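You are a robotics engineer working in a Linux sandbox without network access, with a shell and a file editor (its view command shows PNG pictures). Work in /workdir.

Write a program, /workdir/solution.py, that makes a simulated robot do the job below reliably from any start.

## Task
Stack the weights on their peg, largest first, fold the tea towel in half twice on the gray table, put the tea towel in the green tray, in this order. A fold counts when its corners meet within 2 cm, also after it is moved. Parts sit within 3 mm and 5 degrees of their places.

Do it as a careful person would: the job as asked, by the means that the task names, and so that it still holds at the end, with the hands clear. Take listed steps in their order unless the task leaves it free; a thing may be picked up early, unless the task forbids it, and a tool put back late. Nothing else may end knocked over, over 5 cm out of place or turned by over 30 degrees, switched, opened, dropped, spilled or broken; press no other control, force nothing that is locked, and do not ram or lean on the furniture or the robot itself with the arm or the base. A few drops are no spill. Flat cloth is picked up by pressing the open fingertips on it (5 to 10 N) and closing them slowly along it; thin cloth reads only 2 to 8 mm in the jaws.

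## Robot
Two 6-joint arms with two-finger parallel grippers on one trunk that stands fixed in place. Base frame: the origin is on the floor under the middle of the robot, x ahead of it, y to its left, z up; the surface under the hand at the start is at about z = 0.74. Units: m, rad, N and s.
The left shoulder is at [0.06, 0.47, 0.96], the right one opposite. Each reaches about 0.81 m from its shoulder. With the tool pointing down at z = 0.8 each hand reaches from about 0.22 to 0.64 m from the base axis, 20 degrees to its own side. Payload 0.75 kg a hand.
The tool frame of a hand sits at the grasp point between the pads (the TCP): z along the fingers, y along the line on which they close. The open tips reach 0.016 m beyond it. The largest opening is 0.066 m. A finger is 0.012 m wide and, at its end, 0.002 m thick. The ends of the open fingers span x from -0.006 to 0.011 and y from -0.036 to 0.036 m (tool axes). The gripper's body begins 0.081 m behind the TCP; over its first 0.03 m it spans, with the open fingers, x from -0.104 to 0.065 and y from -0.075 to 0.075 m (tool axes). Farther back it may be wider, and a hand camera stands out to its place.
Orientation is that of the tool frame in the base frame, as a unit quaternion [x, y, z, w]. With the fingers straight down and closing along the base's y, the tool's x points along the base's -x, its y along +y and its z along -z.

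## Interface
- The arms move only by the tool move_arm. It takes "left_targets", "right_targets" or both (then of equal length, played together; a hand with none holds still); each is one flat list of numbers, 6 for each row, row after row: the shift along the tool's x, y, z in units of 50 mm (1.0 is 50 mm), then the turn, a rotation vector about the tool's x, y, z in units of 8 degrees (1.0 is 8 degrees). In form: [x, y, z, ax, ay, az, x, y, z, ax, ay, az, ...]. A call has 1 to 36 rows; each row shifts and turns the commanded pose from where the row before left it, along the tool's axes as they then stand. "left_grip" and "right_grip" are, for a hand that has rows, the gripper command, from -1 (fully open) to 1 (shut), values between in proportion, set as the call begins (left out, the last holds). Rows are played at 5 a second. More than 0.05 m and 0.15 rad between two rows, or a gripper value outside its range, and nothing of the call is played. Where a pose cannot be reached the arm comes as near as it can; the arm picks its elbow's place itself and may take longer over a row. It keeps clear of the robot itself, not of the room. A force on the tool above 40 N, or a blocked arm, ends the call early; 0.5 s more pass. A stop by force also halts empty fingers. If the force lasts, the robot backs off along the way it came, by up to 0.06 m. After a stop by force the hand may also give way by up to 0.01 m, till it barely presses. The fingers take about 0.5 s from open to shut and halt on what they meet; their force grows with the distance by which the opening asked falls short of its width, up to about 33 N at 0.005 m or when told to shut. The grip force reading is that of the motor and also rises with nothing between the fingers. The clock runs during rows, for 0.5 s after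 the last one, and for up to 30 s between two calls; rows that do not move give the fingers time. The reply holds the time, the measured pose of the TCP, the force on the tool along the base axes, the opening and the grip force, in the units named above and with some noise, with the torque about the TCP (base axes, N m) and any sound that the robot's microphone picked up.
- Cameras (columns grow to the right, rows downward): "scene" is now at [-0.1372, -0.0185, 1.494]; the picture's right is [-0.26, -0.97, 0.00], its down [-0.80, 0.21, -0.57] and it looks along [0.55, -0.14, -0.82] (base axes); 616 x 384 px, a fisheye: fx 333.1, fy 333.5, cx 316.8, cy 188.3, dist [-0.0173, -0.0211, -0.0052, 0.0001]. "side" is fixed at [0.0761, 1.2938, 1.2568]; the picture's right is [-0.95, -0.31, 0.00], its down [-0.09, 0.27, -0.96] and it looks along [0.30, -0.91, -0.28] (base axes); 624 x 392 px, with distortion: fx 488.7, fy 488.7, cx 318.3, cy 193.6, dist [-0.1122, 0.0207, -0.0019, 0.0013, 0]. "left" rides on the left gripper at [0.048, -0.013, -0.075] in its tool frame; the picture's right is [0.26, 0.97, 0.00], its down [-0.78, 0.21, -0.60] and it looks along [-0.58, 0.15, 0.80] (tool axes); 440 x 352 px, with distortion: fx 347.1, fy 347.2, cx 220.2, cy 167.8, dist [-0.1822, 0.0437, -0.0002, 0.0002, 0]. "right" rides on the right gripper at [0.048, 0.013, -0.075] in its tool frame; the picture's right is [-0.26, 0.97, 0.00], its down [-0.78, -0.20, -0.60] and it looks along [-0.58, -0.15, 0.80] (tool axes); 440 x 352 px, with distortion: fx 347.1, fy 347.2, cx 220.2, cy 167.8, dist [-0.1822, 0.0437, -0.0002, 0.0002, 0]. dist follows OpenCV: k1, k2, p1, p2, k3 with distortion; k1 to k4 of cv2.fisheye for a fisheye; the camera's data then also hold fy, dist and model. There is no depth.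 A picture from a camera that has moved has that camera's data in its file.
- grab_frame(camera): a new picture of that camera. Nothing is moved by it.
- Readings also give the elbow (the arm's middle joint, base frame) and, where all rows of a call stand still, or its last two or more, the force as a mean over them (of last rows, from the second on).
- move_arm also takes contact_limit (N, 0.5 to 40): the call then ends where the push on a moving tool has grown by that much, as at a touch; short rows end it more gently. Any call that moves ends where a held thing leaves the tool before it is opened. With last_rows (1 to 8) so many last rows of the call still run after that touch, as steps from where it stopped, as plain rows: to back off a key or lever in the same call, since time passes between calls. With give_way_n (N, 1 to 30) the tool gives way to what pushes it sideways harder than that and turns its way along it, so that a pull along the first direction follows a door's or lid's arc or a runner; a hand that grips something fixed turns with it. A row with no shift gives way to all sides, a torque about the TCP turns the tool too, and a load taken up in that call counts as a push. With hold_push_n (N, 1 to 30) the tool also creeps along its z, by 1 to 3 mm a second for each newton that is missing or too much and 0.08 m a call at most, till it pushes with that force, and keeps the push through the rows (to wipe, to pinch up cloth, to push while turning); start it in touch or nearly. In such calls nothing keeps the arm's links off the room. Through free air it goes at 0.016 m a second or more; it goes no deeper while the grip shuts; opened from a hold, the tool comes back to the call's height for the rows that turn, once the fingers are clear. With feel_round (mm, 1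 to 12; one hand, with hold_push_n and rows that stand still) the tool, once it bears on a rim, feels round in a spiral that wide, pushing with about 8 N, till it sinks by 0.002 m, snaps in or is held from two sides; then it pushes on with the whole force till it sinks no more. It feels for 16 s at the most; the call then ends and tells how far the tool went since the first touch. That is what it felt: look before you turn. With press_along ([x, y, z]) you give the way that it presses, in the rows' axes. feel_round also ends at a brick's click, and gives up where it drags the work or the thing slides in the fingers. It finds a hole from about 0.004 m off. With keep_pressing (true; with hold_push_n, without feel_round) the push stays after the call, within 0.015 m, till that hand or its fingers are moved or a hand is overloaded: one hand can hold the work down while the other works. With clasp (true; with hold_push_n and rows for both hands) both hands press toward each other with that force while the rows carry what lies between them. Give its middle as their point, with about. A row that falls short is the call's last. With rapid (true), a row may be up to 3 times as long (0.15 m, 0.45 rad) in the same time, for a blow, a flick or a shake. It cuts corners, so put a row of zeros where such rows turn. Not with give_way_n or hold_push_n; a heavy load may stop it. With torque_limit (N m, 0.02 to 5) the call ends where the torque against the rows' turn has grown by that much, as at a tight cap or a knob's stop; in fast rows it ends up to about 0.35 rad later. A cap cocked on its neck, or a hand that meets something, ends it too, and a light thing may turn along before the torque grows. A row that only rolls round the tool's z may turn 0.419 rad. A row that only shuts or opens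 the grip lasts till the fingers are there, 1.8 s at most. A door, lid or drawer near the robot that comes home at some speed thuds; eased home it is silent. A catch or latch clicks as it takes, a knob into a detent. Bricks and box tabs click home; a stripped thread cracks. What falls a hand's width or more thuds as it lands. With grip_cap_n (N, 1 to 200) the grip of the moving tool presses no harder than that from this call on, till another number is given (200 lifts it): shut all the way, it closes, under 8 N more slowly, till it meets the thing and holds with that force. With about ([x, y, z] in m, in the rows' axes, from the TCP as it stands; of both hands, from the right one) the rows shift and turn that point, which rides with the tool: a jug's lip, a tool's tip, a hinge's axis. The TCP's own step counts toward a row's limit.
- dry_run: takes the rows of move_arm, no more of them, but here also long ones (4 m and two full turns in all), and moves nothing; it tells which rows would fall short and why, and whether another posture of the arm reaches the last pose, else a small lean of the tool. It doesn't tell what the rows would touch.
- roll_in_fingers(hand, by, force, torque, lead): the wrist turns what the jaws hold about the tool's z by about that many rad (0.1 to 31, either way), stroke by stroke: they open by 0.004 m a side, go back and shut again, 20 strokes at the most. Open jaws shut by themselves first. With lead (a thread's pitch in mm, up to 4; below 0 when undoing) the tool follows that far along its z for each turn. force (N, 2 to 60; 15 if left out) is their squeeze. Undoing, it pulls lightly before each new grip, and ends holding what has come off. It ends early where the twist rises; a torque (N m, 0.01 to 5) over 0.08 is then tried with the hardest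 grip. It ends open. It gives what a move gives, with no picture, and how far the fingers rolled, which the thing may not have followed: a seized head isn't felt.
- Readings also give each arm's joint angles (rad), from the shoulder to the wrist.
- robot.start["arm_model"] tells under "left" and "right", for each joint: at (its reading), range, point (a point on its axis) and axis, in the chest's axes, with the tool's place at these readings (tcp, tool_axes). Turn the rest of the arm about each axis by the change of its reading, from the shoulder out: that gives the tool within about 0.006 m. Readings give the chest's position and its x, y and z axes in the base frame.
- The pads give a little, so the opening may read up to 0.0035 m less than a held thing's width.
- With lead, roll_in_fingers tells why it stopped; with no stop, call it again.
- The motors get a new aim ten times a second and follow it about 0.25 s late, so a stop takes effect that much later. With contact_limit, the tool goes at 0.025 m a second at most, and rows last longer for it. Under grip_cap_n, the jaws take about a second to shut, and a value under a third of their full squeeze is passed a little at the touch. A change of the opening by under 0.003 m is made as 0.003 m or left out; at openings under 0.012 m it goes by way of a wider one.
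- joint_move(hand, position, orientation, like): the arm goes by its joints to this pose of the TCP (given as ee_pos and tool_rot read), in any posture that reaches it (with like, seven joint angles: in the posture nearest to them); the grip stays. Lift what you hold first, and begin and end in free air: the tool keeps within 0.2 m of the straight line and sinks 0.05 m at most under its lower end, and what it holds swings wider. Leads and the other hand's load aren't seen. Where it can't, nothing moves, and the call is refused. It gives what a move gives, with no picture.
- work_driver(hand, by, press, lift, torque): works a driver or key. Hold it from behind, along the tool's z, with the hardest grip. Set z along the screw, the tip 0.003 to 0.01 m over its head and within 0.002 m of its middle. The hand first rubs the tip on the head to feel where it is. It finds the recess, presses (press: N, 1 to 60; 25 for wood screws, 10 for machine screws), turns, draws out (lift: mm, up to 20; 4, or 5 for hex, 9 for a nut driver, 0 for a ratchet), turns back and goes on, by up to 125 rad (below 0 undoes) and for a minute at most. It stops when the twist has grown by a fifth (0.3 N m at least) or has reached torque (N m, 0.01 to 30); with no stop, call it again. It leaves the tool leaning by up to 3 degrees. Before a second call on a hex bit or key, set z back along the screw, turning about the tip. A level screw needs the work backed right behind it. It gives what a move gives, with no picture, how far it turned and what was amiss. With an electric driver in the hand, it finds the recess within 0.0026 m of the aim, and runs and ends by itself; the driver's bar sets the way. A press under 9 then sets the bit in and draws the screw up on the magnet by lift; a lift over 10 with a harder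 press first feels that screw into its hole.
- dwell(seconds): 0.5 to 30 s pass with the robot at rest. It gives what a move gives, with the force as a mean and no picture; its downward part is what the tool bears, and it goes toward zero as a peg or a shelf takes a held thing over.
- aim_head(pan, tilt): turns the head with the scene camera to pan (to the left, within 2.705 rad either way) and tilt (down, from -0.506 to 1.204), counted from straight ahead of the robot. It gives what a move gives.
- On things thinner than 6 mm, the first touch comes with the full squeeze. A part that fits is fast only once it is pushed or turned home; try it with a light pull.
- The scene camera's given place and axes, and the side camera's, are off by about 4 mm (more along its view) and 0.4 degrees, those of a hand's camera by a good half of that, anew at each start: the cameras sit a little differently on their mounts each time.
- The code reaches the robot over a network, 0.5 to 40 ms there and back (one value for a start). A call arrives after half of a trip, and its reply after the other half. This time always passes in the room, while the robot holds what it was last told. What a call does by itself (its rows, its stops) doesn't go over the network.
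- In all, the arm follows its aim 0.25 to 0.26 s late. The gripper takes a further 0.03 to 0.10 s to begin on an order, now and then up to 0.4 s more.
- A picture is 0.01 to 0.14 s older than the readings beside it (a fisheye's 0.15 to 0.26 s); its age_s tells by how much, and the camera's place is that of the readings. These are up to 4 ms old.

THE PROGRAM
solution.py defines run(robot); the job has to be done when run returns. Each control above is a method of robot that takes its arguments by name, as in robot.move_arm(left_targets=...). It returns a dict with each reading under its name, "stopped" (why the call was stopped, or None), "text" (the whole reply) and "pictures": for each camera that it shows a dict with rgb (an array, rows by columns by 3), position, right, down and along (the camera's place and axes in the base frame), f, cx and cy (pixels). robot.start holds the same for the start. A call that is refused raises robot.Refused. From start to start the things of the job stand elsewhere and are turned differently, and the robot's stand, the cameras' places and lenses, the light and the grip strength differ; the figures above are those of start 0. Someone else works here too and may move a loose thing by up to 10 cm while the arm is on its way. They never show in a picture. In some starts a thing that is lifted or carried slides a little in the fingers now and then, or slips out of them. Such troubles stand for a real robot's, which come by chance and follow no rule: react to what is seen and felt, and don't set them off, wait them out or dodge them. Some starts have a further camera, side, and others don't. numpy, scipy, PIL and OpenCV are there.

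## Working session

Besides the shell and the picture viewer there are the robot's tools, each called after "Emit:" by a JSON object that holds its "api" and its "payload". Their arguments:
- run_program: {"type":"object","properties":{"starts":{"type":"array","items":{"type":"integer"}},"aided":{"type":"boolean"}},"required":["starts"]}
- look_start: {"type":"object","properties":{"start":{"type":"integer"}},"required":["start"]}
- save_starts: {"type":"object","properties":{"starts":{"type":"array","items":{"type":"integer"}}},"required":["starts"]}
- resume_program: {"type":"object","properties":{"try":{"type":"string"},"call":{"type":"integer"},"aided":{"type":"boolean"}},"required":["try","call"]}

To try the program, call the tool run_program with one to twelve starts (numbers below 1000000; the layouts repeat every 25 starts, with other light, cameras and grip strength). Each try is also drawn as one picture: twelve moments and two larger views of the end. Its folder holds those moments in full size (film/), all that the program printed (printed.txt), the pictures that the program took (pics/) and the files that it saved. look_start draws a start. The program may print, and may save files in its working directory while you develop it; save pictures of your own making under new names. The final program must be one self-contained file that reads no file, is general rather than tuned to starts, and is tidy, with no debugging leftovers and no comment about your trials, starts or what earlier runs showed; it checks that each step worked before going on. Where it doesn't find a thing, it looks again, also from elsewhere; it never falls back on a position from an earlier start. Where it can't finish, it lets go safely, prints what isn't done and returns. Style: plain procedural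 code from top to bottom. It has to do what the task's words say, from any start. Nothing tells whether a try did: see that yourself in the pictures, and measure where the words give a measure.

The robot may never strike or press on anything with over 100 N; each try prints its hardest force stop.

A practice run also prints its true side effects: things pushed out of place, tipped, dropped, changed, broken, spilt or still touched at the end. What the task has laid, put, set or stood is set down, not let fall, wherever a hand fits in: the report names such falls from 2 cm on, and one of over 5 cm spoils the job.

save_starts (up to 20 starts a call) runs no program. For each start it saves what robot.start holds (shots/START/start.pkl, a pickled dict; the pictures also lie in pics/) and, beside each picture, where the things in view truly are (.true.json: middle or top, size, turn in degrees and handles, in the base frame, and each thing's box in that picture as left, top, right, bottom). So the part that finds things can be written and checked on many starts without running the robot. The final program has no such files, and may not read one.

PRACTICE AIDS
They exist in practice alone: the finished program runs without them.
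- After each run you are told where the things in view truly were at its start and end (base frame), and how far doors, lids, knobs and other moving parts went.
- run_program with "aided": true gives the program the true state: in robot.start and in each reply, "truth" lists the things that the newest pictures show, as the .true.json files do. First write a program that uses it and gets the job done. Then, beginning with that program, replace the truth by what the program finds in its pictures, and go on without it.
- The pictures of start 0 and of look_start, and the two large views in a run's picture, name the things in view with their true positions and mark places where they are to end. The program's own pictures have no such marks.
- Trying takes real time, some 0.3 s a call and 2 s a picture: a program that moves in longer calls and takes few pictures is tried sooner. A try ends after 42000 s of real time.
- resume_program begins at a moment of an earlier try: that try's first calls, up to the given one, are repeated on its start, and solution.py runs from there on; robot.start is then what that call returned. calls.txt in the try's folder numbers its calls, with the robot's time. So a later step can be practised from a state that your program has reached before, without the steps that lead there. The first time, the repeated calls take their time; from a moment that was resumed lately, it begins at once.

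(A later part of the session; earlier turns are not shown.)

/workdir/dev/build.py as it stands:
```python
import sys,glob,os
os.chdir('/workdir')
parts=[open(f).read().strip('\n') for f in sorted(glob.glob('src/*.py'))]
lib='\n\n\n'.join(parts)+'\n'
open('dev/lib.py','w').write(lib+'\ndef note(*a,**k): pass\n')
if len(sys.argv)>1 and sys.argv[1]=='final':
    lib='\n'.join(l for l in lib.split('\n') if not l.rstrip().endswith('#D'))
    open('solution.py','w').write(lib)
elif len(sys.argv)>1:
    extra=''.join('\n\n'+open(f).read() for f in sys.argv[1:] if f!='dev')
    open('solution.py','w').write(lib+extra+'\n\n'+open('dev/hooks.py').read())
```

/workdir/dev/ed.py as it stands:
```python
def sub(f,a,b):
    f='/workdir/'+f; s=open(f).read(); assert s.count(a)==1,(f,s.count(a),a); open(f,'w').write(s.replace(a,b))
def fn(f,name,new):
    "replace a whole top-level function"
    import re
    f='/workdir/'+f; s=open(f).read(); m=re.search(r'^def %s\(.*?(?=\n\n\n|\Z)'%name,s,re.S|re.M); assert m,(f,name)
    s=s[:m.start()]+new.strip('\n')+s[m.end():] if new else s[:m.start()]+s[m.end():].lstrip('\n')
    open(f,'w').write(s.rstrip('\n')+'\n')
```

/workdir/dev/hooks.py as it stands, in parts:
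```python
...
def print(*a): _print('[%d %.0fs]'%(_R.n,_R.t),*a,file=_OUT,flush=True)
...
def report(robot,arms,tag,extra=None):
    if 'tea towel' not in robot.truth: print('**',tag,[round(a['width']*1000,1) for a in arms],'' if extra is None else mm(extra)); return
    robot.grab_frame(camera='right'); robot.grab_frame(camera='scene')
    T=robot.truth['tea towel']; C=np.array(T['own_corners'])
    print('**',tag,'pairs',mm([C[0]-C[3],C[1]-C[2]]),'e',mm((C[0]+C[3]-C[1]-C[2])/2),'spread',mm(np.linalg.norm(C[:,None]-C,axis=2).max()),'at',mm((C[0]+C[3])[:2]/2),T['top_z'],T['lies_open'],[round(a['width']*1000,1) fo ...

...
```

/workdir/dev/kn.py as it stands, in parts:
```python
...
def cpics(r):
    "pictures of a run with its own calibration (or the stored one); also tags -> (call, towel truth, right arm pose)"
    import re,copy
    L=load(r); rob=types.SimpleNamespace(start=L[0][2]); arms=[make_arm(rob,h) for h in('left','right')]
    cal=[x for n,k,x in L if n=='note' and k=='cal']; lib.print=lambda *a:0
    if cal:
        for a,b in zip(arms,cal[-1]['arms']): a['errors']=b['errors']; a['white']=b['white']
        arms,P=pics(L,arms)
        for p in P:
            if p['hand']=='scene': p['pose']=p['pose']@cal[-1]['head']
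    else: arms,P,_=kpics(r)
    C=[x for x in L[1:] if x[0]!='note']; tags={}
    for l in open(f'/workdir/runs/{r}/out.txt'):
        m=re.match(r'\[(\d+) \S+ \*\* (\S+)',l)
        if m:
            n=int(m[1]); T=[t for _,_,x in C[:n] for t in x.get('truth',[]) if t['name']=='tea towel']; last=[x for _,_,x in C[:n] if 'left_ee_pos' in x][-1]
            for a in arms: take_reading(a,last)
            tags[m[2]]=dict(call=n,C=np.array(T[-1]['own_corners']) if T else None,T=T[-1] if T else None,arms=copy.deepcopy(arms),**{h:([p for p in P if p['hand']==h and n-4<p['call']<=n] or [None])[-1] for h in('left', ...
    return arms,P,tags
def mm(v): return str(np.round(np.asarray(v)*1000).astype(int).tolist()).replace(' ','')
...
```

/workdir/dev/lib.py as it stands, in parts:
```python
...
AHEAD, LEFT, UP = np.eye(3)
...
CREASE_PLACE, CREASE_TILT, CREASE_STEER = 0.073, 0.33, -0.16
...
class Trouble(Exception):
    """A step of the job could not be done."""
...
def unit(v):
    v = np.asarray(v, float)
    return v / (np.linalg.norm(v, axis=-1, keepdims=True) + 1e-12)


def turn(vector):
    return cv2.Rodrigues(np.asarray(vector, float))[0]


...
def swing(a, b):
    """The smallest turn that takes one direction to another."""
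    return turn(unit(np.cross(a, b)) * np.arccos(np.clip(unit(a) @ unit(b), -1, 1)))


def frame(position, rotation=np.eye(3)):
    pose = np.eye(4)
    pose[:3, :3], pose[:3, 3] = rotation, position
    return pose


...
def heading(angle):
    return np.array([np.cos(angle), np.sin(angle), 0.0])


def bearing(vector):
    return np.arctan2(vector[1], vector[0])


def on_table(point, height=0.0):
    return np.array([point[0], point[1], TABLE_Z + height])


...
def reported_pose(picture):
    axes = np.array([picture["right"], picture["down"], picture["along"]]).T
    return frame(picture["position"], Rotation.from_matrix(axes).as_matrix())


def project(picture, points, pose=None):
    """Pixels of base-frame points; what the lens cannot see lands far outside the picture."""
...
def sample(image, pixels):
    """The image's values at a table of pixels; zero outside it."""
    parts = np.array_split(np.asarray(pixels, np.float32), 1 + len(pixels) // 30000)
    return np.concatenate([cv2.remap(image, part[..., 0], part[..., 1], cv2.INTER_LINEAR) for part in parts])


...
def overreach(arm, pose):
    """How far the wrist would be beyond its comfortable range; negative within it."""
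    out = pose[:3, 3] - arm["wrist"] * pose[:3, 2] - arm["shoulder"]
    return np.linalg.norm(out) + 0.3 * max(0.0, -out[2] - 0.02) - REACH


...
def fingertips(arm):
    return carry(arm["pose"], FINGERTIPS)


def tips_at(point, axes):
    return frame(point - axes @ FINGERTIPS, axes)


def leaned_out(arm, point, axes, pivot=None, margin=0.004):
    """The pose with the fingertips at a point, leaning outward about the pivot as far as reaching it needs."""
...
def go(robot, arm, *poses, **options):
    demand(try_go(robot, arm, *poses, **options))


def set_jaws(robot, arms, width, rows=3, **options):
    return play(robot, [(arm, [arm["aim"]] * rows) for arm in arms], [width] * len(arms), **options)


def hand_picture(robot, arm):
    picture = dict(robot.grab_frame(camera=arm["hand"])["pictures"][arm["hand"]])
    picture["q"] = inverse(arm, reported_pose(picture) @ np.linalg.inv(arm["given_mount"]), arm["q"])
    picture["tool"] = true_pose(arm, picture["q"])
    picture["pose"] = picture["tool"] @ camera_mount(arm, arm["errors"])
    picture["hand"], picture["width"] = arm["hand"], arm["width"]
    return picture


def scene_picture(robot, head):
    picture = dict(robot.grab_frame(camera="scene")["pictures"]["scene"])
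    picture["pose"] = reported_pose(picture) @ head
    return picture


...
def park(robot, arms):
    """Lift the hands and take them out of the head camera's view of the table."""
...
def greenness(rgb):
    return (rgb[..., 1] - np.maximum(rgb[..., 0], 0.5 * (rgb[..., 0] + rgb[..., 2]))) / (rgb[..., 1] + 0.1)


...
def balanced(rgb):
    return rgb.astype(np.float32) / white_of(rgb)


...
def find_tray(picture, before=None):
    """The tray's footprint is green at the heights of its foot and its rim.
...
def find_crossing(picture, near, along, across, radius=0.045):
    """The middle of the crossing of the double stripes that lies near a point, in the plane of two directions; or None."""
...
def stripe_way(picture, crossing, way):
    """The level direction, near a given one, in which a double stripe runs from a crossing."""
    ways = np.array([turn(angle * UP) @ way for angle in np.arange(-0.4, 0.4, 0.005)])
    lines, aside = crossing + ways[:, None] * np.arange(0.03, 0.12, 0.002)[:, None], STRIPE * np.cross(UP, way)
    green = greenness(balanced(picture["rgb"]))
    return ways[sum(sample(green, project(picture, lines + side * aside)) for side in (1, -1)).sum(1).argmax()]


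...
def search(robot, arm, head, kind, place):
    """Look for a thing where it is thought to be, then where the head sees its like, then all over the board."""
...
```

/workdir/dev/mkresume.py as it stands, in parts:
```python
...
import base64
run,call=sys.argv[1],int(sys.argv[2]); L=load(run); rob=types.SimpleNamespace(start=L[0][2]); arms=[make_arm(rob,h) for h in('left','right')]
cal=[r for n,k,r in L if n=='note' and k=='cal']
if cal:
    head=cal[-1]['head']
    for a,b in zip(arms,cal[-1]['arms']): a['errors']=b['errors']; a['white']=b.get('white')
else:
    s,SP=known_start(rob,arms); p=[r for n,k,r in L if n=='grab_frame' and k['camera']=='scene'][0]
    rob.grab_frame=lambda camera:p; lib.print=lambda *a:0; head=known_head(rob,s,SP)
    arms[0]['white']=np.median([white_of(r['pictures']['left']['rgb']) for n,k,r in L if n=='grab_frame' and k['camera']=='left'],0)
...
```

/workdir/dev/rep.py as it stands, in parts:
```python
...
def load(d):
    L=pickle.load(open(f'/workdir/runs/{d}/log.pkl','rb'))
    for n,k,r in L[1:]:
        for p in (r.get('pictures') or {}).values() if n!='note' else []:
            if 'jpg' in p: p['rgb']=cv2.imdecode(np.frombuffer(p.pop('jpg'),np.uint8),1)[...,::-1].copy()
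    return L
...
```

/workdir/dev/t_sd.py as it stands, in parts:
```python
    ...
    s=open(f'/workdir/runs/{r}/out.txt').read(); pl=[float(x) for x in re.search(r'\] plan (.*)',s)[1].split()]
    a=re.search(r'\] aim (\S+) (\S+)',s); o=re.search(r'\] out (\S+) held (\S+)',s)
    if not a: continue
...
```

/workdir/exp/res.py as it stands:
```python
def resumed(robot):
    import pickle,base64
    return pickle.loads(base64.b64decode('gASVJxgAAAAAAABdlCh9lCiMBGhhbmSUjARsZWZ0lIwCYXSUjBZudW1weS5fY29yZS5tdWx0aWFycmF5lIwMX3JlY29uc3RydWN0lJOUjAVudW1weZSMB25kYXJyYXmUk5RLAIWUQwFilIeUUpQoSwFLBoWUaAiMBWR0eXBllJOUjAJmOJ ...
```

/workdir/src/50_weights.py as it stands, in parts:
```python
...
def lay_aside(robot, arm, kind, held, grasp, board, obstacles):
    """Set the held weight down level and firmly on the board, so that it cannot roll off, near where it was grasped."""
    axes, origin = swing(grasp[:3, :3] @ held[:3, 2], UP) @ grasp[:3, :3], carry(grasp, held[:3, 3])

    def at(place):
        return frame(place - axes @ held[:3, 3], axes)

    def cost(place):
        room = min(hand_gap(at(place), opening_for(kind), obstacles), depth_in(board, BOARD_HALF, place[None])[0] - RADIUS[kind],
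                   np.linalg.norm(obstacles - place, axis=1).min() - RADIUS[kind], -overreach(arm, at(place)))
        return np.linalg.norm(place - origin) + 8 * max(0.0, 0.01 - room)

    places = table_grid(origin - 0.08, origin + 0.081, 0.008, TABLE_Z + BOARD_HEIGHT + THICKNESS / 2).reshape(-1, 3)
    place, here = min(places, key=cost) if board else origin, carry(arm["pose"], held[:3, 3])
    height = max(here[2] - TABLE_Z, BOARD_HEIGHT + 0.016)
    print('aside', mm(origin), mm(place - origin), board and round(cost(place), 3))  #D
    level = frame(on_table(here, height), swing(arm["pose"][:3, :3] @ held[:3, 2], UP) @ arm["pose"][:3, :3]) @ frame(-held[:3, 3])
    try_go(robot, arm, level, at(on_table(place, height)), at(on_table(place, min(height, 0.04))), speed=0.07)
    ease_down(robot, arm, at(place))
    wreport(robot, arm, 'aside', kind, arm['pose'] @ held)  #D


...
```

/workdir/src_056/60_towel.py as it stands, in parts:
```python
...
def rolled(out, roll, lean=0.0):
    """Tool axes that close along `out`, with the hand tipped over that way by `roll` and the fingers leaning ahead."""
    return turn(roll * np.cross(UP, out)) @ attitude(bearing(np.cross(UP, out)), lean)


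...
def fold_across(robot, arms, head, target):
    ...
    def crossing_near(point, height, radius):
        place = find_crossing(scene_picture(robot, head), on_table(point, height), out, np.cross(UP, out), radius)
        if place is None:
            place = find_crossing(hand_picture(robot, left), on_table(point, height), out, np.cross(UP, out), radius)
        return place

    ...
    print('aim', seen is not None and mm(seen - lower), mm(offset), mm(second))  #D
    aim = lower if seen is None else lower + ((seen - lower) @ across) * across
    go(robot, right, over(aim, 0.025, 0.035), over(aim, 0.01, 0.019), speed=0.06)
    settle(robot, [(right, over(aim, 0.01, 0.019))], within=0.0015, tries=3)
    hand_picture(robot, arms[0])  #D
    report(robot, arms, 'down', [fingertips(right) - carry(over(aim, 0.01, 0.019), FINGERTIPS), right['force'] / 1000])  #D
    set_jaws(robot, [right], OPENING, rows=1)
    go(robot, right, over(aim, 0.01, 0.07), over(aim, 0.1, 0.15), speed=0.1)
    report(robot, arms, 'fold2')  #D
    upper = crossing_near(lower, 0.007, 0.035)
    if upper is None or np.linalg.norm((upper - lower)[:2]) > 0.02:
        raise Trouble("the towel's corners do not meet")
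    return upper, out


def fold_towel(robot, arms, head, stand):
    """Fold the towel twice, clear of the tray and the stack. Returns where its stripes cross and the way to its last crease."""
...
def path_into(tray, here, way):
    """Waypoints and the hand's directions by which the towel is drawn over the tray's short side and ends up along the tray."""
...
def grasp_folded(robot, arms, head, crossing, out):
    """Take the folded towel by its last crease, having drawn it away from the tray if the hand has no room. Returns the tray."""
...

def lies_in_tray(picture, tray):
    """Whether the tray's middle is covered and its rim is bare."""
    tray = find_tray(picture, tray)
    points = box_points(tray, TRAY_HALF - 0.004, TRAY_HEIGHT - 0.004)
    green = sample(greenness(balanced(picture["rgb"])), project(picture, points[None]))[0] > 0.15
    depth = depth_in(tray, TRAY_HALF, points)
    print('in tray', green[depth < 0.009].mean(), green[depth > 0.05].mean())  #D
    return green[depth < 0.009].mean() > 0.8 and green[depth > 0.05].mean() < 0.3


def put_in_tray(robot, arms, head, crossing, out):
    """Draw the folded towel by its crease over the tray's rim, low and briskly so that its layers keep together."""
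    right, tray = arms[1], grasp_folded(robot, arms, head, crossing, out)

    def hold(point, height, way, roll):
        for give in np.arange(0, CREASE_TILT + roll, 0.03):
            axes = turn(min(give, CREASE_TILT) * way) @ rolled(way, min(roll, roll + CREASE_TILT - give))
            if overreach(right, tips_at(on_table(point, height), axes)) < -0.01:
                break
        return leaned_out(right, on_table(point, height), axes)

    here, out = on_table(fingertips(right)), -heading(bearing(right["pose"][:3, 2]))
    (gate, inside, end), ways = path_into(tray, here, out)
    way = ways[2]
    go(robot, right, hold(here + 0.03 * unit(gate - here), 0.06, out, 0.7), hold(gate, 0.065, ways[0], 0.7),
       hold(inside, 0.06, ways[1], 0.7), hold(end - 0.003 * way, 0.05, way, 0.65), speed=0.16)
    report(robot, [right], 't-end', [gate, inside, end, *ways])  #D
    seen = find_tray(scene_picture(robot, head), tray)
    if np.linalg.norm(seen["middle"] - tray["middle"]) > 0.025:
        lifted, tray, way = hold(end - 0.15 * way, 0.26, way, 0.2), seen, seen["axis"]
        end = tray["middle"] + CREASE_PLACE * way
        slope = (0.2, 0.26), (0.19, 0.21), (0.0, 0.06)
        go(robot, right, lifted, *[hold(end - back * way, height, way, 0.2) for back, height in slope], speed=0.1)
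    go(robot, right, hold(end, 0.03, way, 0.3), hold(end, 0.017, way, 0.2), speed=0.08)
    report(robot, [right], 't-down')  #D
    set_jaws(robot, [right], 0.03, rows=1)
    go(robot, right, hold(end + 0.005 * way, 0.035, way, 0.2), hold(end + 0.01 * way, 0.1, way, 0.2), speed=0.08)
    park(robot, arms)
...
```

View /workdir/view/a.png

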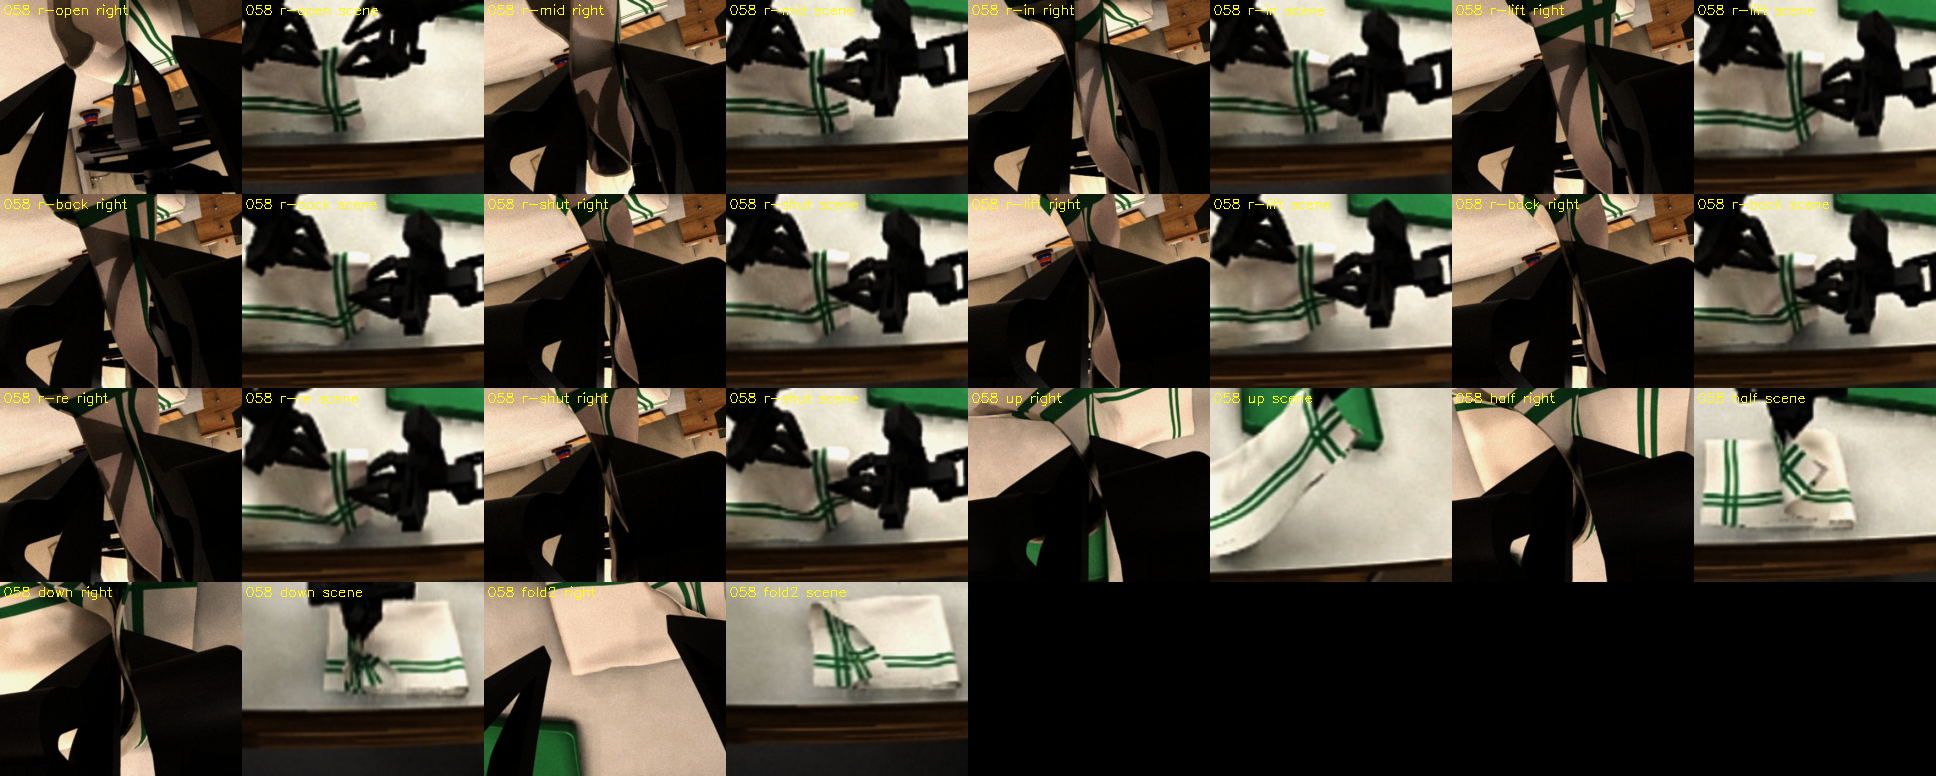

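```bash
cd /workdir/dev && cat > t_de.py <<'E'
from kn import *
import glob,re
def score(picture,crossing,out):
    plain = crossing + np.arange(0.022, 0.1, 0.002)[:, None, None] * out + np.r_[-0.034:-0.018:0.002, 0.018:0.08:0.002][:, None] * np.cross(UP, out)
    g=sample(greenness(balanced(picture["rgb"])), project(picture, plain))
    return [(g>t).mean().round(3) for t in(.1,.15,.2)]
for f in sorted(glob.glob('/workdir/runs/05[123678]_start*/out.txt')):
    r=f.split('/')[3]; txt=open(f).read()
    if 'fold2' not in txt: continue
    if r[:3] in('057','058'):
        L=load(r); head=[x for n,k,x in load('056_start252') if n=='note' and k=='cal'][-1]['head']
        p=dict([x for n,k,x in L if n=='grab_frame' and k['camera']=='scene'][-1]['pictures']['scene']); p['pose']=reported_pose(p)@head; Q=[p]
    else:
        arms,P,T=cpics(r); Q=[p for p in P if p['hand']=='scene' and p['call']>T['fold2']['call']][:2]
    out=unit(eval(re.search(r'\] out (\S+)',txt)[1])); c=np.array(re.search(r'fold2.*\n.*crossing \S+ \[([^\]]*)\]',txt)[1].split(),float)/1000
    s=[]
    for p in Q:
        x=find_crossing(p,c,out,np.cross(UP,out),0.035); o=out if x is None else stripe_way(p,x,out)
        s+=[None if x is None else (mm(x-c),[float(v) for v in score(p,x,o)],[float(v) for v in score(p,x,out)])]
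    print(r[:3]+':'+r[9:],*s)
E
python3 t_de.py
```

```text
051:157 ('[0,0,0]', [0.0, 0.0, 0.0], [0.003, 0.0, 0.0]) ('[0,0,0]', [0.0, 0.0, 0.0], [0.002, 0.0, 0.0])
051:205 ('[-1,-1,0]', [0.0, 0.0, 0.0], [0.008, 0.002, 0.0]) ('[0,0,0]', [0.0, 0.0, 0.0], [0.015, 0.008, 0.0])
051:208 ('[0,0,0]', [0.0, 0.0, 0.0], [0.0, 0.0, 0.0]) ('[0,0,0]', [0.0, 0.0, 0.0], [0.0, 0.0, 0.0])
051:211 ('[0,0,0]', [0.0, 0.0, 0.0], [0.0, 0.0, 0.0]) ('[0,0,0]', [0.0, 0.0, 0.0], [0.0, 0.0, 0.0])
051:212 ('[0,0,0]', [0.0, 0.0, 0.0], [0.012, 0.004, 0.001]) ('[0,0,0]', [0.0, 0.0, 0.0], [0.011, 0.004, 0.0])
051:213 ('[0,0,0]', [0.0, 0.0, 0.0], [0.006, 0.001, 0.0]) ('[0,0,0]', [0.0, 0.0, 0.0], [0.004, 0.001, 0.0])
051:214 ('[0,0,0]', [0.0, 0.0, 0.0], [0.0, 0.0, 0.0]) ('[0,0,0]', [0.0, 0.0, 0.0], [0.0, 0.0, 0.0])
051:215 ('[0,0,0]', [0.0, 0.0, 0.0], [0.0, 0.0, 0.0]) ('[0,0,0]', [0.0, 0.0, 0.0], [0.0, 0.0, 0.0])
051:216 ('[0,0,0]', [0.0, 0.0, 0.0], [0.018, 0.006, 0.0]) ('[0,0,0]', [0.0, 0.0, 0.0], [0.013, 0.0, 0.0])
051:217 ('[0,0,0]', [0.0, 0.0, 0.0], [0.019, 0.006, 0.0]) ('[0,0,0]', [0.0, 0.0, 0.0], [0.014, 0.002, 0.0])
051:218 ('[0,0,0]', [0.0, 0.0, 0.0], [0.007, 0.003, 0.0]) ('[0,0,0]', [0.0, 0.0, 0.0], [0.005, 0.002, 0.0])
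051:219 ('[0,0,0]', [0.0, 0.0, 0.0], [0.005, 0.0, 0.0]) ('[0,0,0]', [0.0, 0.0, 0.0], [0.004, 0.0, 0.0])
052:208 ('[0,0,0]', [0.0, 0.0, 0.0], [0.028, 0.009, 0.0]) ('[0,0,0]', [0.0, 0.0, 0.0], [0.028, 0.008, 0.0])
052:213 ('[0,0,0]', [0.0, 0.0, 0.0], [0.001, 0.0, 0.0]) ('[0,0,0]', [0.0, 0.0, 0.0], [0.0, 0.0, 0.0])
052:216 ('[0,0,0]', [0.0, 0.0, 0.0], [0.002, 0.0, 0.0]) ('[0,0,0]', [0.0, 0.0, 0.0], [0.001, 0.0, 0.0])
052:220 ('[0,0,0]', [0.0, 0.0, 0.0], [0.006, 0.0, 0.0]) ('[0,0,0]', [0.0, 0.0, 0.0], [0.002, 0.0, 0.0])
052:221 ('[0,0,0]', [0.0, 0.0, 0.0], [0.0, 0.0, 0.0]) ('[0,0,0]', [0.0, 0.0, 0.0], [0.0, 0.0, 0.0])
052:222 ('[0,0,0]', [0.0, 0.0, 0.0], [0.0, 0.0, 0.0]) ('[0,0,0]', [0.0, 0.0, 0.0], [0.0, 0.0, 0.0])
052:223 ('[0,0,0]', [0.0, 0.0, 0.0], [0.01, 0.004, 0.0]) ('[0,0,0]', [0.0, 0.0, 0.0], [0.008, 0.004, 0.0])
052:224 ('[0,0,0]', [0.0, 0.0, 0.0], [0.006, 0.001, 0.0]) ('[0,0,0]', [0.0, 0.0, 0.0], [0.005, 0.001, 0.0])
052:225 ('[0,0,0]', [0.0, 0.0, 0.0], [0.0, 0.0, 0.0]) ('[0,0,0]', [0.0, 0.0, 0.0], [0.0, 0.0, 0.0])
052:226 ('[0,0,0]', [0.0, 0.0, 0.0], [0.044, 0.028, 0.016]) ('[0,0,0]', [0.0, 0.0, 0.0], [0.041, 0.026, 0.013])
052:227 ('[0,0,0]', [0.0, 0.0, 0.0], [0.0, 0.0, 0.0]) ('[0,0,0]', [0.0, 0.0, 0.0], [0.0, 0.0, 0.0])
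052:228 ('[0,0,0]', [0.0, 0.0, 0.0], [0.0, 0.0, 0.0]) ('[0,0,0]', [0.0, 0.0, 0.0], [0.0, 0.0, 0.0])
053:226 ('[0,0,0]', [0.0, 0.0, 0.0], [0.016, 0.006, 0.003]) ('[0,0,0]', [0.0, 0.0, 0.0], [0.013, 0.005, 0.002])
053:229 ('[0,0,0]', [0.0, 0.0, 0.0], [0.0, 0.0, 0.0]) ('[1,0,0]', [0.0, 0.0, 0.0], [0.004, 0.001, 0.0])
053:230 ('[0,0,0]', [0.0, 0.0, 0.0], [0.006, 0.0, 0.0]) ('[0,0,0]', [0.0, 0.0, 0.0], [0.008, 0.002, 0.0])
053:231 ('[0,0,0]', [0.0, 0.0, 0.0], [0.001, 0.0, 0.0]) ('[0,0,0]', [0.0, 0.0, 0.0], [0.001, 0.0, 0.0])
053:232 ('[0,0,0]', [0.0, 0.0, 0.0], [0.0, 0.0, 0.0]) ('[0,0,0]', [0.0, 0.0, 0.0], [0.0, 0.0, 0.0])
053:233 ('[0,0,0]', [0.0, 0.0, 0.0], [0.009, 0.003, 0.0]) ('[0,0,0]', [0.0, 0.0, 0.0], [0.008, 0.002, 0.0])
053:234 ('[0,0,0]', [0.0, 0.0, 0.0], [0.0, 0.0, 0.0]) ('[0,0,0]', [0.0, 0.0, 0.0], [0.0, 0.0, 0.0])
053:236 ('[0,0,0]', [0.0, 0.0, 0.0], [0.002, 0.0, 0.0]) ('[0,0,0]', [0.0, 0.0, 0.0], [0.001, 0.0, 0.0])
053:237 ('[0,0,0]', [0.0, 0.0, 0.0], [0.004, 0.0, 0.0]) ('[0,0,0]', [0.0, 0.0, 0.0], [0.003, 0.0, 0.0])
053:238 ('[0,0,0]', [0.0, 0.0, 0.0], [0.0, 0.0, 0.0]) ('[0,0,0]', [0.0, 0.0, 0.0], [0.0, 0.0, 0.0])
053:239 ('[0,0,0]', [0.0, 0.0, 0.0], [0.004, 0.001, 0.0]) ('[0,0,0]', [0.0, 0.0, 0.0], [0.002, 0.0, 0.0])
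056:242 ('[0,0,0]', [0.0, 0.0, 0.0], [0.006, 0.002, 0.0]) ('[0,0,0]', [0.0, 0.0, 0.0], [0.006, 0.001, 0.0])
056:244 ('[0,0,0]', [0.0, 0.0, 0.0], [0.005, 0.001, 0.0]) ('[0,0,0]', [0.0, 0.0, 0.0], [0.003, 0.0, 0.0])
056:245 ('[0,0,0]', [0.0, 0.0, 0.0], [0.016, 0.004, 0.002]) ('[0,0,0]', [0.0, 0.0, 0.0], [0.011, 0.004, 0.001])
056:246 ('[0,0,0]', [0.0, 0.0, 0.0], [0.009, 0.0, 0.0]) ('[0,0,0]', [0.0, 0.0, 0.0], [0.009, 0.0, 0.0])
056:248 ('[0,0,0]', [0.0, 0.0, 0.0], [0.007, 0.0, 0.0]) ('[0,0,0]', [0.0, 0.0, 0.0], [0.004, 0.0, 0.0])
056:249 ('[0,0,0]', [0.0, 0.0, 0.0], [0.012, 0.006, 0.0]) ('[0,0,0]', [0.0, 0.0, 0.0], [0.011, 0.005, 0.0])
056:250 ('[0,0,0]', [0.0, 0.0, 0.0], [0.001, 0.0, 0.0]) ('[0,0,0]', [0.0, 0.0, 0.0], [0.0, 0.0, 0.0])
056:251 ('[0,0,0]', [0.0, 0.0, 0.0], [0.006, 0.0, 0.0]) ('[0,0,0]', [0.0, 0.0, 0.0], [0.005, 0.0, 0.0])
056:252 ('[-33,-11,0]', [0.166, 0.121, 0.082], [0.198, 0.125, 0.059]) ('[0,1,0]', [0.038, 0.023, 0.012], [0.043, 0.016, 0.011])
056:253 ('[0,0,0]', [0.0, 0.0, 0.0], [0.006, 0.003, 0.0]) ('[0,0,0]', [0.0, 0.0, 0.0], [0.006, 0.001, 0.0])
056:254 ('[-1,0,0]', [0.0, 0.0, 0.0], [0.0, 0.0, 0.0]) ('[0,0,0]', [0.0, 0.0, 0.0], [0.0, 0.0, 0.0])
056:260 ('[0,0,0]', [0.0, 0.0, 0.0], [0.0, 0.0, 0.0]) ('[0,0,0]', [0.0, 0.0, 0.0], [0.0, 0.0, 0.0])
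057:252 ('[0,0,0]', [0.073, 0.043, 0.018], [0.083, 0.048, 0.014])
058:252 ('[0,0,0]', [0.061, 0.039, 0.025], [0.058, 0.035, 0.021])
```

```bash
cd /workdir && cat dev/ed.py; tail -3 runs/058_start252/calls.txt | cut -c1-200; head -3 runs/058_start252/calls.txt | cut -c1-200; awk 'length>130 && !/#D$/ {print FILENAME": "FNR": "length}' src/*.py
```

```text
def sub(f,a,b):
    f='/workdir/'+f; s=open(f).read(); assert s.count(a)==1,(f,s.count(a),a); open(f,'w').write(s.replace(a,b))
def fn(f,name,new):
    "replace a whole top-level function"
    import re
    f='/workdir/'+f; s=open(f).read(); m=re.search(r'^def %s\(.*?(?=\n\n\n|\Z)'%name,s,re.S|re.M); assert m,(f,name)
    s=s[:m.start()]+new.strip('\n')+s[m.end():] if new else s[:m.start()]+s[m.end():].lstrip('\n')
    open(f,'w').write(s.rstrip('\n')+'\n')
392 477.5 s grab_frame
393 477.5 s grab_frame
394 477.6 s grab_frame
1 1.3 s aim_head
2 5.5 s move_arm
3 5.5 s grab_frame
src/50_weights.py: 236: 131
```

```bash
cd /workdir && diff -rq src src_056; cd dev && python3 - <<'E'
from ed import *
T='src/60_towel.py'
sub(T,'''    report(robot, arms, 'fold2')  #D
    upper = crossing_near(lower, 0.007, 0.035)
    if upper is None or np.linalg.norm((upper - lower)[:2]) > 0.02:
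        raise Trouble("the towel's corners do not meet")
    return upper, out
''','''    report(robot, arms, 'fold2')  #D
    upper = crossing_near(lower, 0.007, 0.035)
    if upper is None or not lies_smooth(scene_picture(robot, head), upper, out):
        return smooth_out(robot, arms, head, on_table(lower, 0.007), out)
    if np.linalg.norm((upper - lower)[:2]) > 0.02:
        raise Trouble("the towel's corners do not meet")
    return upper, out
''')
fn(T,'put_in_tray','''
def put_in_tray(robot, arms, head, crossing, out):
    """Draw the folded towel by its crease over the tray's rim, low and briskly so that its layers keep together."""
    right, tray = arms[1], grasp_folded(robot, arms, head, crossing, out)
    here, out = held_crease(right)
    (gate, inside, end), ways = path_into(tray, here, out)
    way = ways[2]
    stations = [(here + 0.03 * unit(gate - here), 0.06, out, 0.7), (gate, 0.065, ways[0], 0.7), (inside, 0.06, ways[1], 0.7),
                (end - 0.003 * way, 0.05, way, 0.65)]
    go(robot, right, *[crease_at(right, *station) for station in stations], speed=0.16)
    report(robot, [right], 't-end', [gate, inside, end, *ways])  #D
    seen = find_tray(scene_picture(robot, head), tray)
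    if np.linalg.norm(seen["middle"] - tray["middle"]) > 0.025:
        tray, way, end = seen, seen["axis"], seen["middle"] + CREASE_PLACE * seen["axis"]
        hang_and_draw(robot, right, end, way)
    lay_crease(robot, arms, end, way)
    report(robot, [right], 'tray')  #D
    if not lies_in_tray(scene_picture(robot, head), tray):
        raise Trouble("the towel does not lie within the tray")
''')
sub(T,'''def lies_in_tray(picture, tray):''','''def held_crease(arm):
    """Where the hand holds the folded towel's crease, and the way that the crease faces."""
    return on_table(fingertips(arm)), -heading(bearing(arm["pose"][:3, 2]))


def crease_at(arm, point, height, way, roll):
    """The pose that holds the crease over a point; to reach it, the crease tilts first and then the hand rolls less."""
    for give in np.arange(0, CREASE_TILT + roll, 0.03):
        axes = turn(min(give, CREASE_TILT) * way) @ rolled(way, min(roll, roll + CREASE_TILT - give))
        if overreach(arm, tips_at(on_table(point, height), axes)) < -0.01:
            break
    return leaned_out(arm, on_table(point, height), axes)


def hang_and_draw(robot, arm, end, way):
    """Lift the folded towel till it hangs free, then lay its open end down and draw the crease toward a place."""
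    here, out = held_crease(arm)
    slope = [crease_at(arm, end - back * way, height, way, 0.2) for back, height in ((0.2, 0.26), (0.19, 0.21), (0.0, 0.06))]
    go(robot, arm, crease_at(arm, here - 0.15 * out, 0.26, out, 0.2), *slope, speed=0.1)


def lay_crease(robot, arms, end, way):
    right = arms[1]
    go(robot, right, crease_at(right, end, 0.03, way, 0.3), crease_at(right, end, 0.017, way, 0.2), speed=0.08)
    report(robot, [right], 't-down')  #D
    set_jaws(robot, [right], 0.03, rows=1)
    go(robot, right, crease_at(right, end + 0.005 * way, 0.035, way, 0.2), crease_at(right, end + 0.01 * way, 0.1, way, 0.2),
       speed=0.08)
    park(robot, arms)


def lies_smooth(picture, crossing, out):
    """Whether the folded towel is plain beside its stripes; a corner that is turned over shows its own stripes there."""
    out = stripe_way(picture, crossing, out)
    aside = np.r_[-0.034:-0.018:0.002, 0.018:0.08:0.002][:, None] * np.cross(UP, out)
    plain = crossing + np.arange(0.022, 0.1, 0.002)[:, None, None] * out + aside
    green = sample(greenness(balanced(picture["rgb"])), project(picture, plain)) > 0.11
    print('stray green', green.mean().round(3))  #D
    return green.mean() < 0.012


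def smooth_out(robot, arms, head, crossing, out):
    """Let the folded towel hang, so that a turned-over corner drops, and lay it on the table again. Returns how it lies."""
    for _ in range(3):
        grasp_folded(robot, arms, head, crossing, out)
        end, out = held_crease(arms[1])
        hang_and_draw(robot, arms[1], end, out)
        lay_crease(robot, arms, end, out)
        report(robot, arms, 'relaid')  #D
        picture, across = scene_picture(robot, head), np.cross(UP, out)
        crossing = on_table(end - 0.036 * across - 0.141 * out, 0.007)
        found = find_crossing(picture, crossing, out, across, 0.06)
        if found is not None and lies_smooth(picture, found, out):
            return found, out
    raise Trouble("a corner of the folded towel stays turned over")


def lies_in_tray(picture, tray):''')
sub('src/50_weights.py','''    level = frame(on_table(here, height), swing(arm["pose"][:3, :3] @ held[:3, 2], UP) @ arm["pose"][:3, :3]) @ frame(-held[:3, 3])
''','''    upright = swing(arm["pose"][:3, :3] @ held[:3, 2], UP) @ arm["pose"][:3, :3]
    level = frame(on_table(here, height) - upright @ held[:3, 3], upright)
''')
E
grep -n "crossing\|out \[" ../runs/056_start252/out.txt | tail -14 | cut -c1-140
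cat > ../exp/d1.py <<'E'
def run(robot):
    arms,head,W=resumed(robot)
    lower,out=LOWER,unit(OUT)
    upper=find_crossing(scene_picture(robot,head),on_table(lower,.007),out,np.cross(UP,out),.035)
    print(upper is not None and lies_smooth(scene_picture(robot,head),upper,out))
    crossing,out=smooth_out(robot,arms,head,on_table(lower,.007),out)
    put_in_tray(robot,arms,head,crossing,out)
E
python3 build.py && python3 mkresume.py 056_start252 372
```

```text
136:[310 396s] crossing 0.35 [435.9 166.4 742. ] [-5.   1.1  0. ]
137:[310 396s] crossing 0.29 [671.8 156.5 742. ] [ 0.9 -5.   0. ]
138:[310 396s] crossing 0.37 [ 433.  -188.6  742. ] [-1.9  3.   0. ]
139:[310 396s] crossing 0.31 [ 669.9 -198.6  742. ] [ 4.9 -3.1  0. ]
144:[314 401s] crossing 0.35 [435.9 166.4 742. ] [0. 0. 0.]
154:[354 455s] crossing 0.39 [342.  -90.4 743. ] [ -8. -51.   0.]
156:[359 458s] crossing 0.49 [ 369.3 -233.7  885.4] [1.  0.2 3. ]
157:[359 458s] out [164,-986,0] held [1,0,3]
159:[363 461s] crossing 0.49 [ 359.9 -166.8  821.4] [2.  0.3 4. ]
160:[364 461s] crossing 0.39 [342.2 -91.4 743. ] [ 0.2 -1.   0. ]
161:[364 461s] crossing 0.33 [342.8 -89.3 743. ] [0.7 2.1 0. ]
165:[373 468s] crossing 0.28 [344.3 -86.  747. ] [2.1 5.4 0. ]
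167:[375 472s] crossing 0.28 [344.1 -85.  747. ] [-0.2  1.   0. ]
172:[397 496s] crossing 0.27 [343.2 -87.1 747. ] [ -0.1 -17.    0. ]
```

```bash
cd /workdir && echo "LOWER=np.array([.3422,-.0914,.743]); OUT=[164,-986,0]" > exp/dv.py && python3 dev/build.py exp/res.py exp/dv.py exp/d1.py && python3 -c "import solution" && python3 - <<'E'
s=open('dev/mkresume.py').read()
s=s.replace("L=load(run); rob=","L=load(run)\nif len(sys.argv)>3:\n    keep=[];c=0\n    for x in L:\n        c+=x[0] not in('note','start')\n        if c<=call: keep.append(x)\n    L=keep+load(sys.argv[3])[1:]; call=int(sys.argv[4])\nrob=")
open('dev/mkresume.py','w').write(s)
E
```

```text
(no output)
```

Emit:
{"api": "resume_program", "payload": {"try": "056_start252", "call": 372, "aided": true}}

```text
start 252: the program ran to its end; ended at 551 s after 71 calls; force stops 0; side effects: none; picture: runs/059_start252/film.png
truly, at the start (base frame, m): peg stand middle [0.672, 0.37, 0.793], turned 82.0 degrees; blue pattern weight middle [0.339, 0.391, 0.753], turned 134.0 degrees; orange pattern weight middle [0.497, 0.255, 0.756], turned -150.0 degrees; purple pattern weight middle [0.423, 0.314, 0.756], turned -87.0 degrees; yellow pattern weight middle [0.489, 0.384, 0.756], turned 88.0 degrees; red pattern weight middle [0.546, 0.4, 0.756], turned 56.0 degrees; tea towel middle [0.557, -0.019, 0.741], its own corners [[0.396, 0.211, 0.741], [0.397, -0.232, 0.741], [0.712, -0.242, 0.742], [0.712, 0.201, 0.741]], 100% lying open; gray table top [0.682, -0.18, 0.74], turned 90.0 degrees; linen tray top [0.644, -0.424, 0.744], turned -99.0 degrees; weights board middle [0.503, 0.338, 0.744], turned 88.0 degrees
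truly, at the end (base frame, m): peg stand middle [0.73, 0.329, 0.786], turned 67.0 degrees; blue pattern weight middle [0.73, 0.329, 0.759], turned -125.0 degrees; orange pattern weight middle [0.729, 0.329, 0.773], turned 166.0 degrees; purple pattern weight middle [0.73, 0.328, 0.787], turned -25.0 degrees; yellow pattern weight middle [0.729, 0.328, 0.801], turned 26.0 degrees; red pattern weight middle [0.729, 0.329, 0.815], turned -8.0 degrees; tea towel middle [0.655, -0.426, 0.751], its own corners [[0.629, -0.298, 0.745], [0.63, -0.3, 0.747], [0.612, -0.294, 0.745], [0.642, -0.319, 0.745]], 27% lying open; gray table top [0.682, -0.18, 0.74], turned 90.0 degrees; linen tray top [0.644, -0.424, 0.744], turned -99.0 degrees
```

```bash
cd /workdir && cut -c1-150 runs/059_start252/out.txt
```

```text
[0 0s] VAR 1
[1 0s] crossing 0.28 [344.2 -85.  747. ] [2.  6.4 0. ]
[2 0s] stray green 0.035
[2 0s] False
[4 472s] box 0.89 (array([ 0.6433, -0.4238,  0.74  ]), np.float64(-99.0))
[4 472s] crossing 0.28 [344.2 -85.  747. ] [2.  6.4 0. ]
[4 472s] room 1.0 [50,-999,0]
[16 486s] ** t-ready pairs [[0,12,0],[-14,92,-1]] e [-14,50,-7] spread 104 at [300,-57] 0.773 0.26 [66.0] [[389,-261,740],[0,0,2]]
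[19 492s] ** t-in pairs [[0,12,0],[-14,91,-1]] e [-13,50,-7] spread 103 at [300,-57] 0.773 0.26 [66.0] 
[25 496s] ** t-shut pairs [[1,13,0],[-15,93,-2]] e [-14,50,-7] spread 105 at [300,-58] 0.798 0.25 [6.6] 
[26 496s] crossing 0.26 [343.3 -88.  747. ] [ -0.1 -18.    0. ]
[26 496s] shoved -3
[26 496s] green outside 0 12215.0
[30 505s] ** t-down pairs [[-11,17,0],[17,2,6]] e [10,-36,-4] spread 49 at [314,-96] 0.794 0.23 [6.4] 
[35 512s] ** relaid pairs [[-11,17,0],[17,2,6]] e [10,-36,-4] spread 49 at [314,-96] 0.775 0.25 [65.6, 66.0] 
[36 512s] crossing 0.36 [345.  -93.4 747. ] [  1.5 -10.9   0. ]
[36 512s] stray green 0.0
[38 513s] box 0.89 (array([ 0.643 , -0.4235,  0.74  ]), np.float64(-99.0))
[38 513s] crossing 0.36 [345.  -93.4 747. ] [ 0. -0.  0.]
[38 513s] room 1.0 [159,-987,0]
[48 525s] ** t-ready pairs [[-11,17,0],[17,2,6]] e [10,-36,-4] spread 49 at [314,-96] 0.775 0.25 [66.0] [[409,-263,740],[0,0,2]]
[51 532s] ** t-in pairs [[-11,17,0],[17,2,6]] e [10,-36,-4] spread 49 at [314,-96] 0.774 0.25 [66.0] 
[57 536s] ** t-shut pairs [[-11,18,0],[16,1,5]] e [11,-37,-4] spread 51 at [314,-96] 0.793 0.25 [3.2] 
[58 536s] crossing 0.36 [343.8 -92.5 747. ] [  1.2 -14.    0. ]
[58 536s] shoved 1
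[58 536s] green outside 0 10680.0
[61 542s] ** t-end pairs [[-14,20,0],[17,-5,2]] e [16,-10,-1] spread 38 at [635,-308] 0.817 0.25 [3.1] [[714,-298,740],[670,-448,740],[637,-496,740],[
[62 542s] green outside 0 2807.0
[65 544s] ** t-down pairs [[-13,21,0],[17,-6,2]] e [15,-12,-1] spread 39 at [636,-308] 0.793 0.25 [3.4] 
[70 551s] ** tray pairs [[-13,21,0],[18,-6,2]] e [14,-12,-1] spread 39 at [636,-308] 0.78 0.27 [66.0] 
[71 551s] green outside 0 2210.0
[71 551s] in tray 0.9785407725321889 0.06561085972850679
[71 551s] real 193 s, cpu 4 s
```

```bash
cd /workdir/dev && python3 rv.py 059_start252 't-.*|relaid|tray' right,scene 6 0.7 0.4
```

```text
22
```

View /workdir/view/a.png

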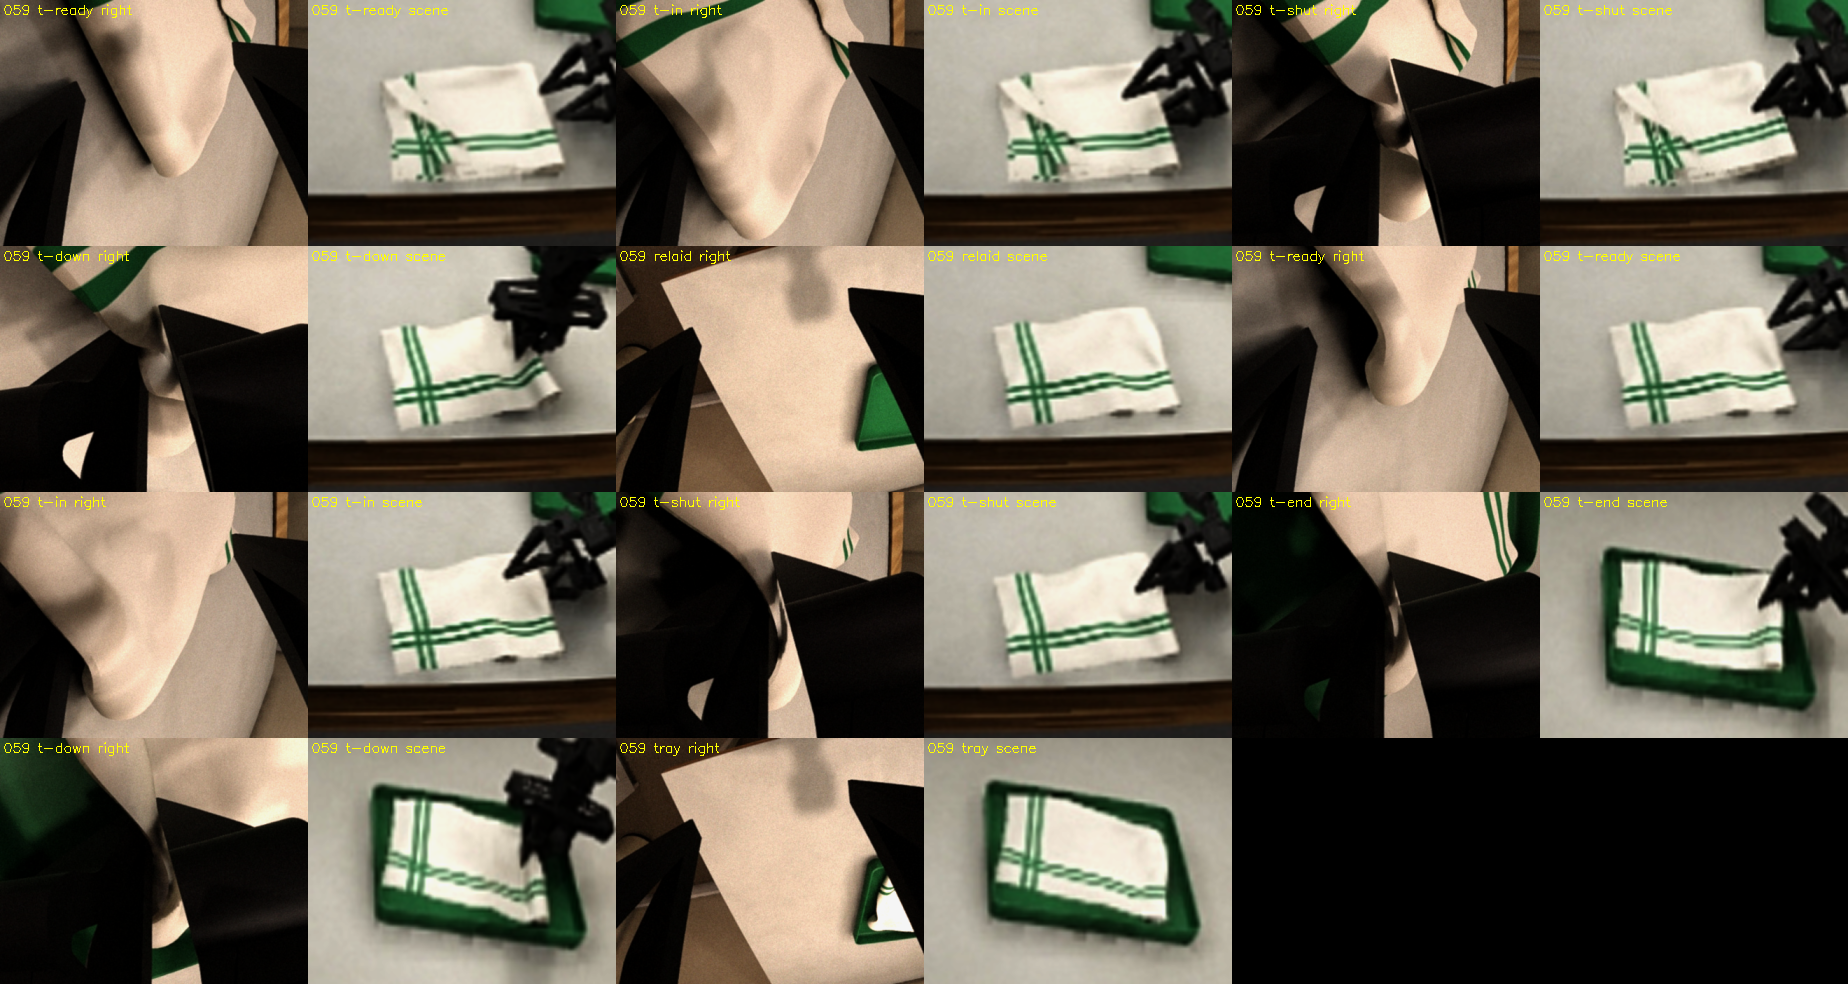

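```bash
cd /workdir && cat > exp/d2.py <<'E'
def hang_and_draw(robot, arm, end, way):
    here, out = held_crease(arm)
    go(robot, arm, crease_at(arm, here - 0.15 * out, 0.26, out, 0.2), speed=0.1)
    report(robot, [arm], 'h-up')
    go(robot, arm, *[crease_at(arm, end - back * way, height, way, 0.2) for back, height in ((0.26, 0.26), (0.25, 0.205))], speed=0.1)
    report(robot, [arm], 'h-hang')
    go(robot, arm, *[crease_at(arm, end - back * way, height, way, roll) for back, height,roll in ((0.17, 0.15,0.5),(0.08,0.06,0.7), (0.0, 0.05,0.65))], speed=0.14)
    report(robot, [arm], 'h-drawn')
E
python3 dev/build.py exp/res.py exp/dv.py exp/d1.py exp/d2.py && python3 -c "import solution"
```

```text
(no output)
```

Emit:
{"api": "resume_program", "payload": {"try": "056_start252", "call": 372, "aided": true}}

```text
start 252: the program ran to its end; ended at 557 s after 82 calls; force stops 0; side effects: none; picture: runs/060_start252/film.png
truly, at the start (base frame, m): peg stand middle [0.672, 0.37, 0.793], turned 82.0 degrees; blue pattern weight middle [0.339, 0.391, 0.753], turned 134.0 degrees; orange pattern weight middle [0.497, 0.255, 0.756], turned -150.0 degrees; purple pattern weight middle [0.423, 0.314, 0.756], turned -87.0 degrees; yellow pattern weight middle [0.489, 0.384, 0.756], turned 88.0 degrees; red pattern weight middle [0.546, 0.4, 0.756], turned 56.0 degrees; tea towel middle [0.557, -0.019, 0.741], its own corners [[0.396, 0.211, 0.741], [0.397, -0.232, 0.741], [0.712, -0.242, 0.742], [0.712, 0.201, 0.741]], 100% lying open; gray table top [0.682, -0.18, 0.74], turned 90.0 degrees; linen tray top [0.644, -0.424, 0.744], turned -99.0 degrees; weights board middle [0.503, 0.338, 0.744], turned 88.0 degrees
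truly, at the end (base frame, m): peg stand middle [0.73, 0.329, 0.786], turned 67.0 degrees; blue pattern weight middle [0.73, 0.329, 0.759], turned -125.0 degrees; orange pattern weight middle [0.729, 0.329, 0.773], turned 166.0 degrees; purple pattern weight middle [0.73, 0.328, 0.787], turned -25.0 degrees; yellow pattern weight middle [0.729, 0.328, 0.801], turned 26.0 degrees; red pattern weight middle [0.729, 0.329, 0.815], turned -8.0 degrees; tea towel middle [0.651, -0.425, 0.752], its own corners [[0.624, -0.297, 0.745], [0.623, -0.302, 0.749], [0.595, -0.307, 0.745], [0.628, -0.313, 0.745]], 25% lying open; gray table top [0.682, -0.18, 0.74], turned 90.0 degrees; linen tray top [0.644, -0.424, 0.744], turned -99.0 degrees
```

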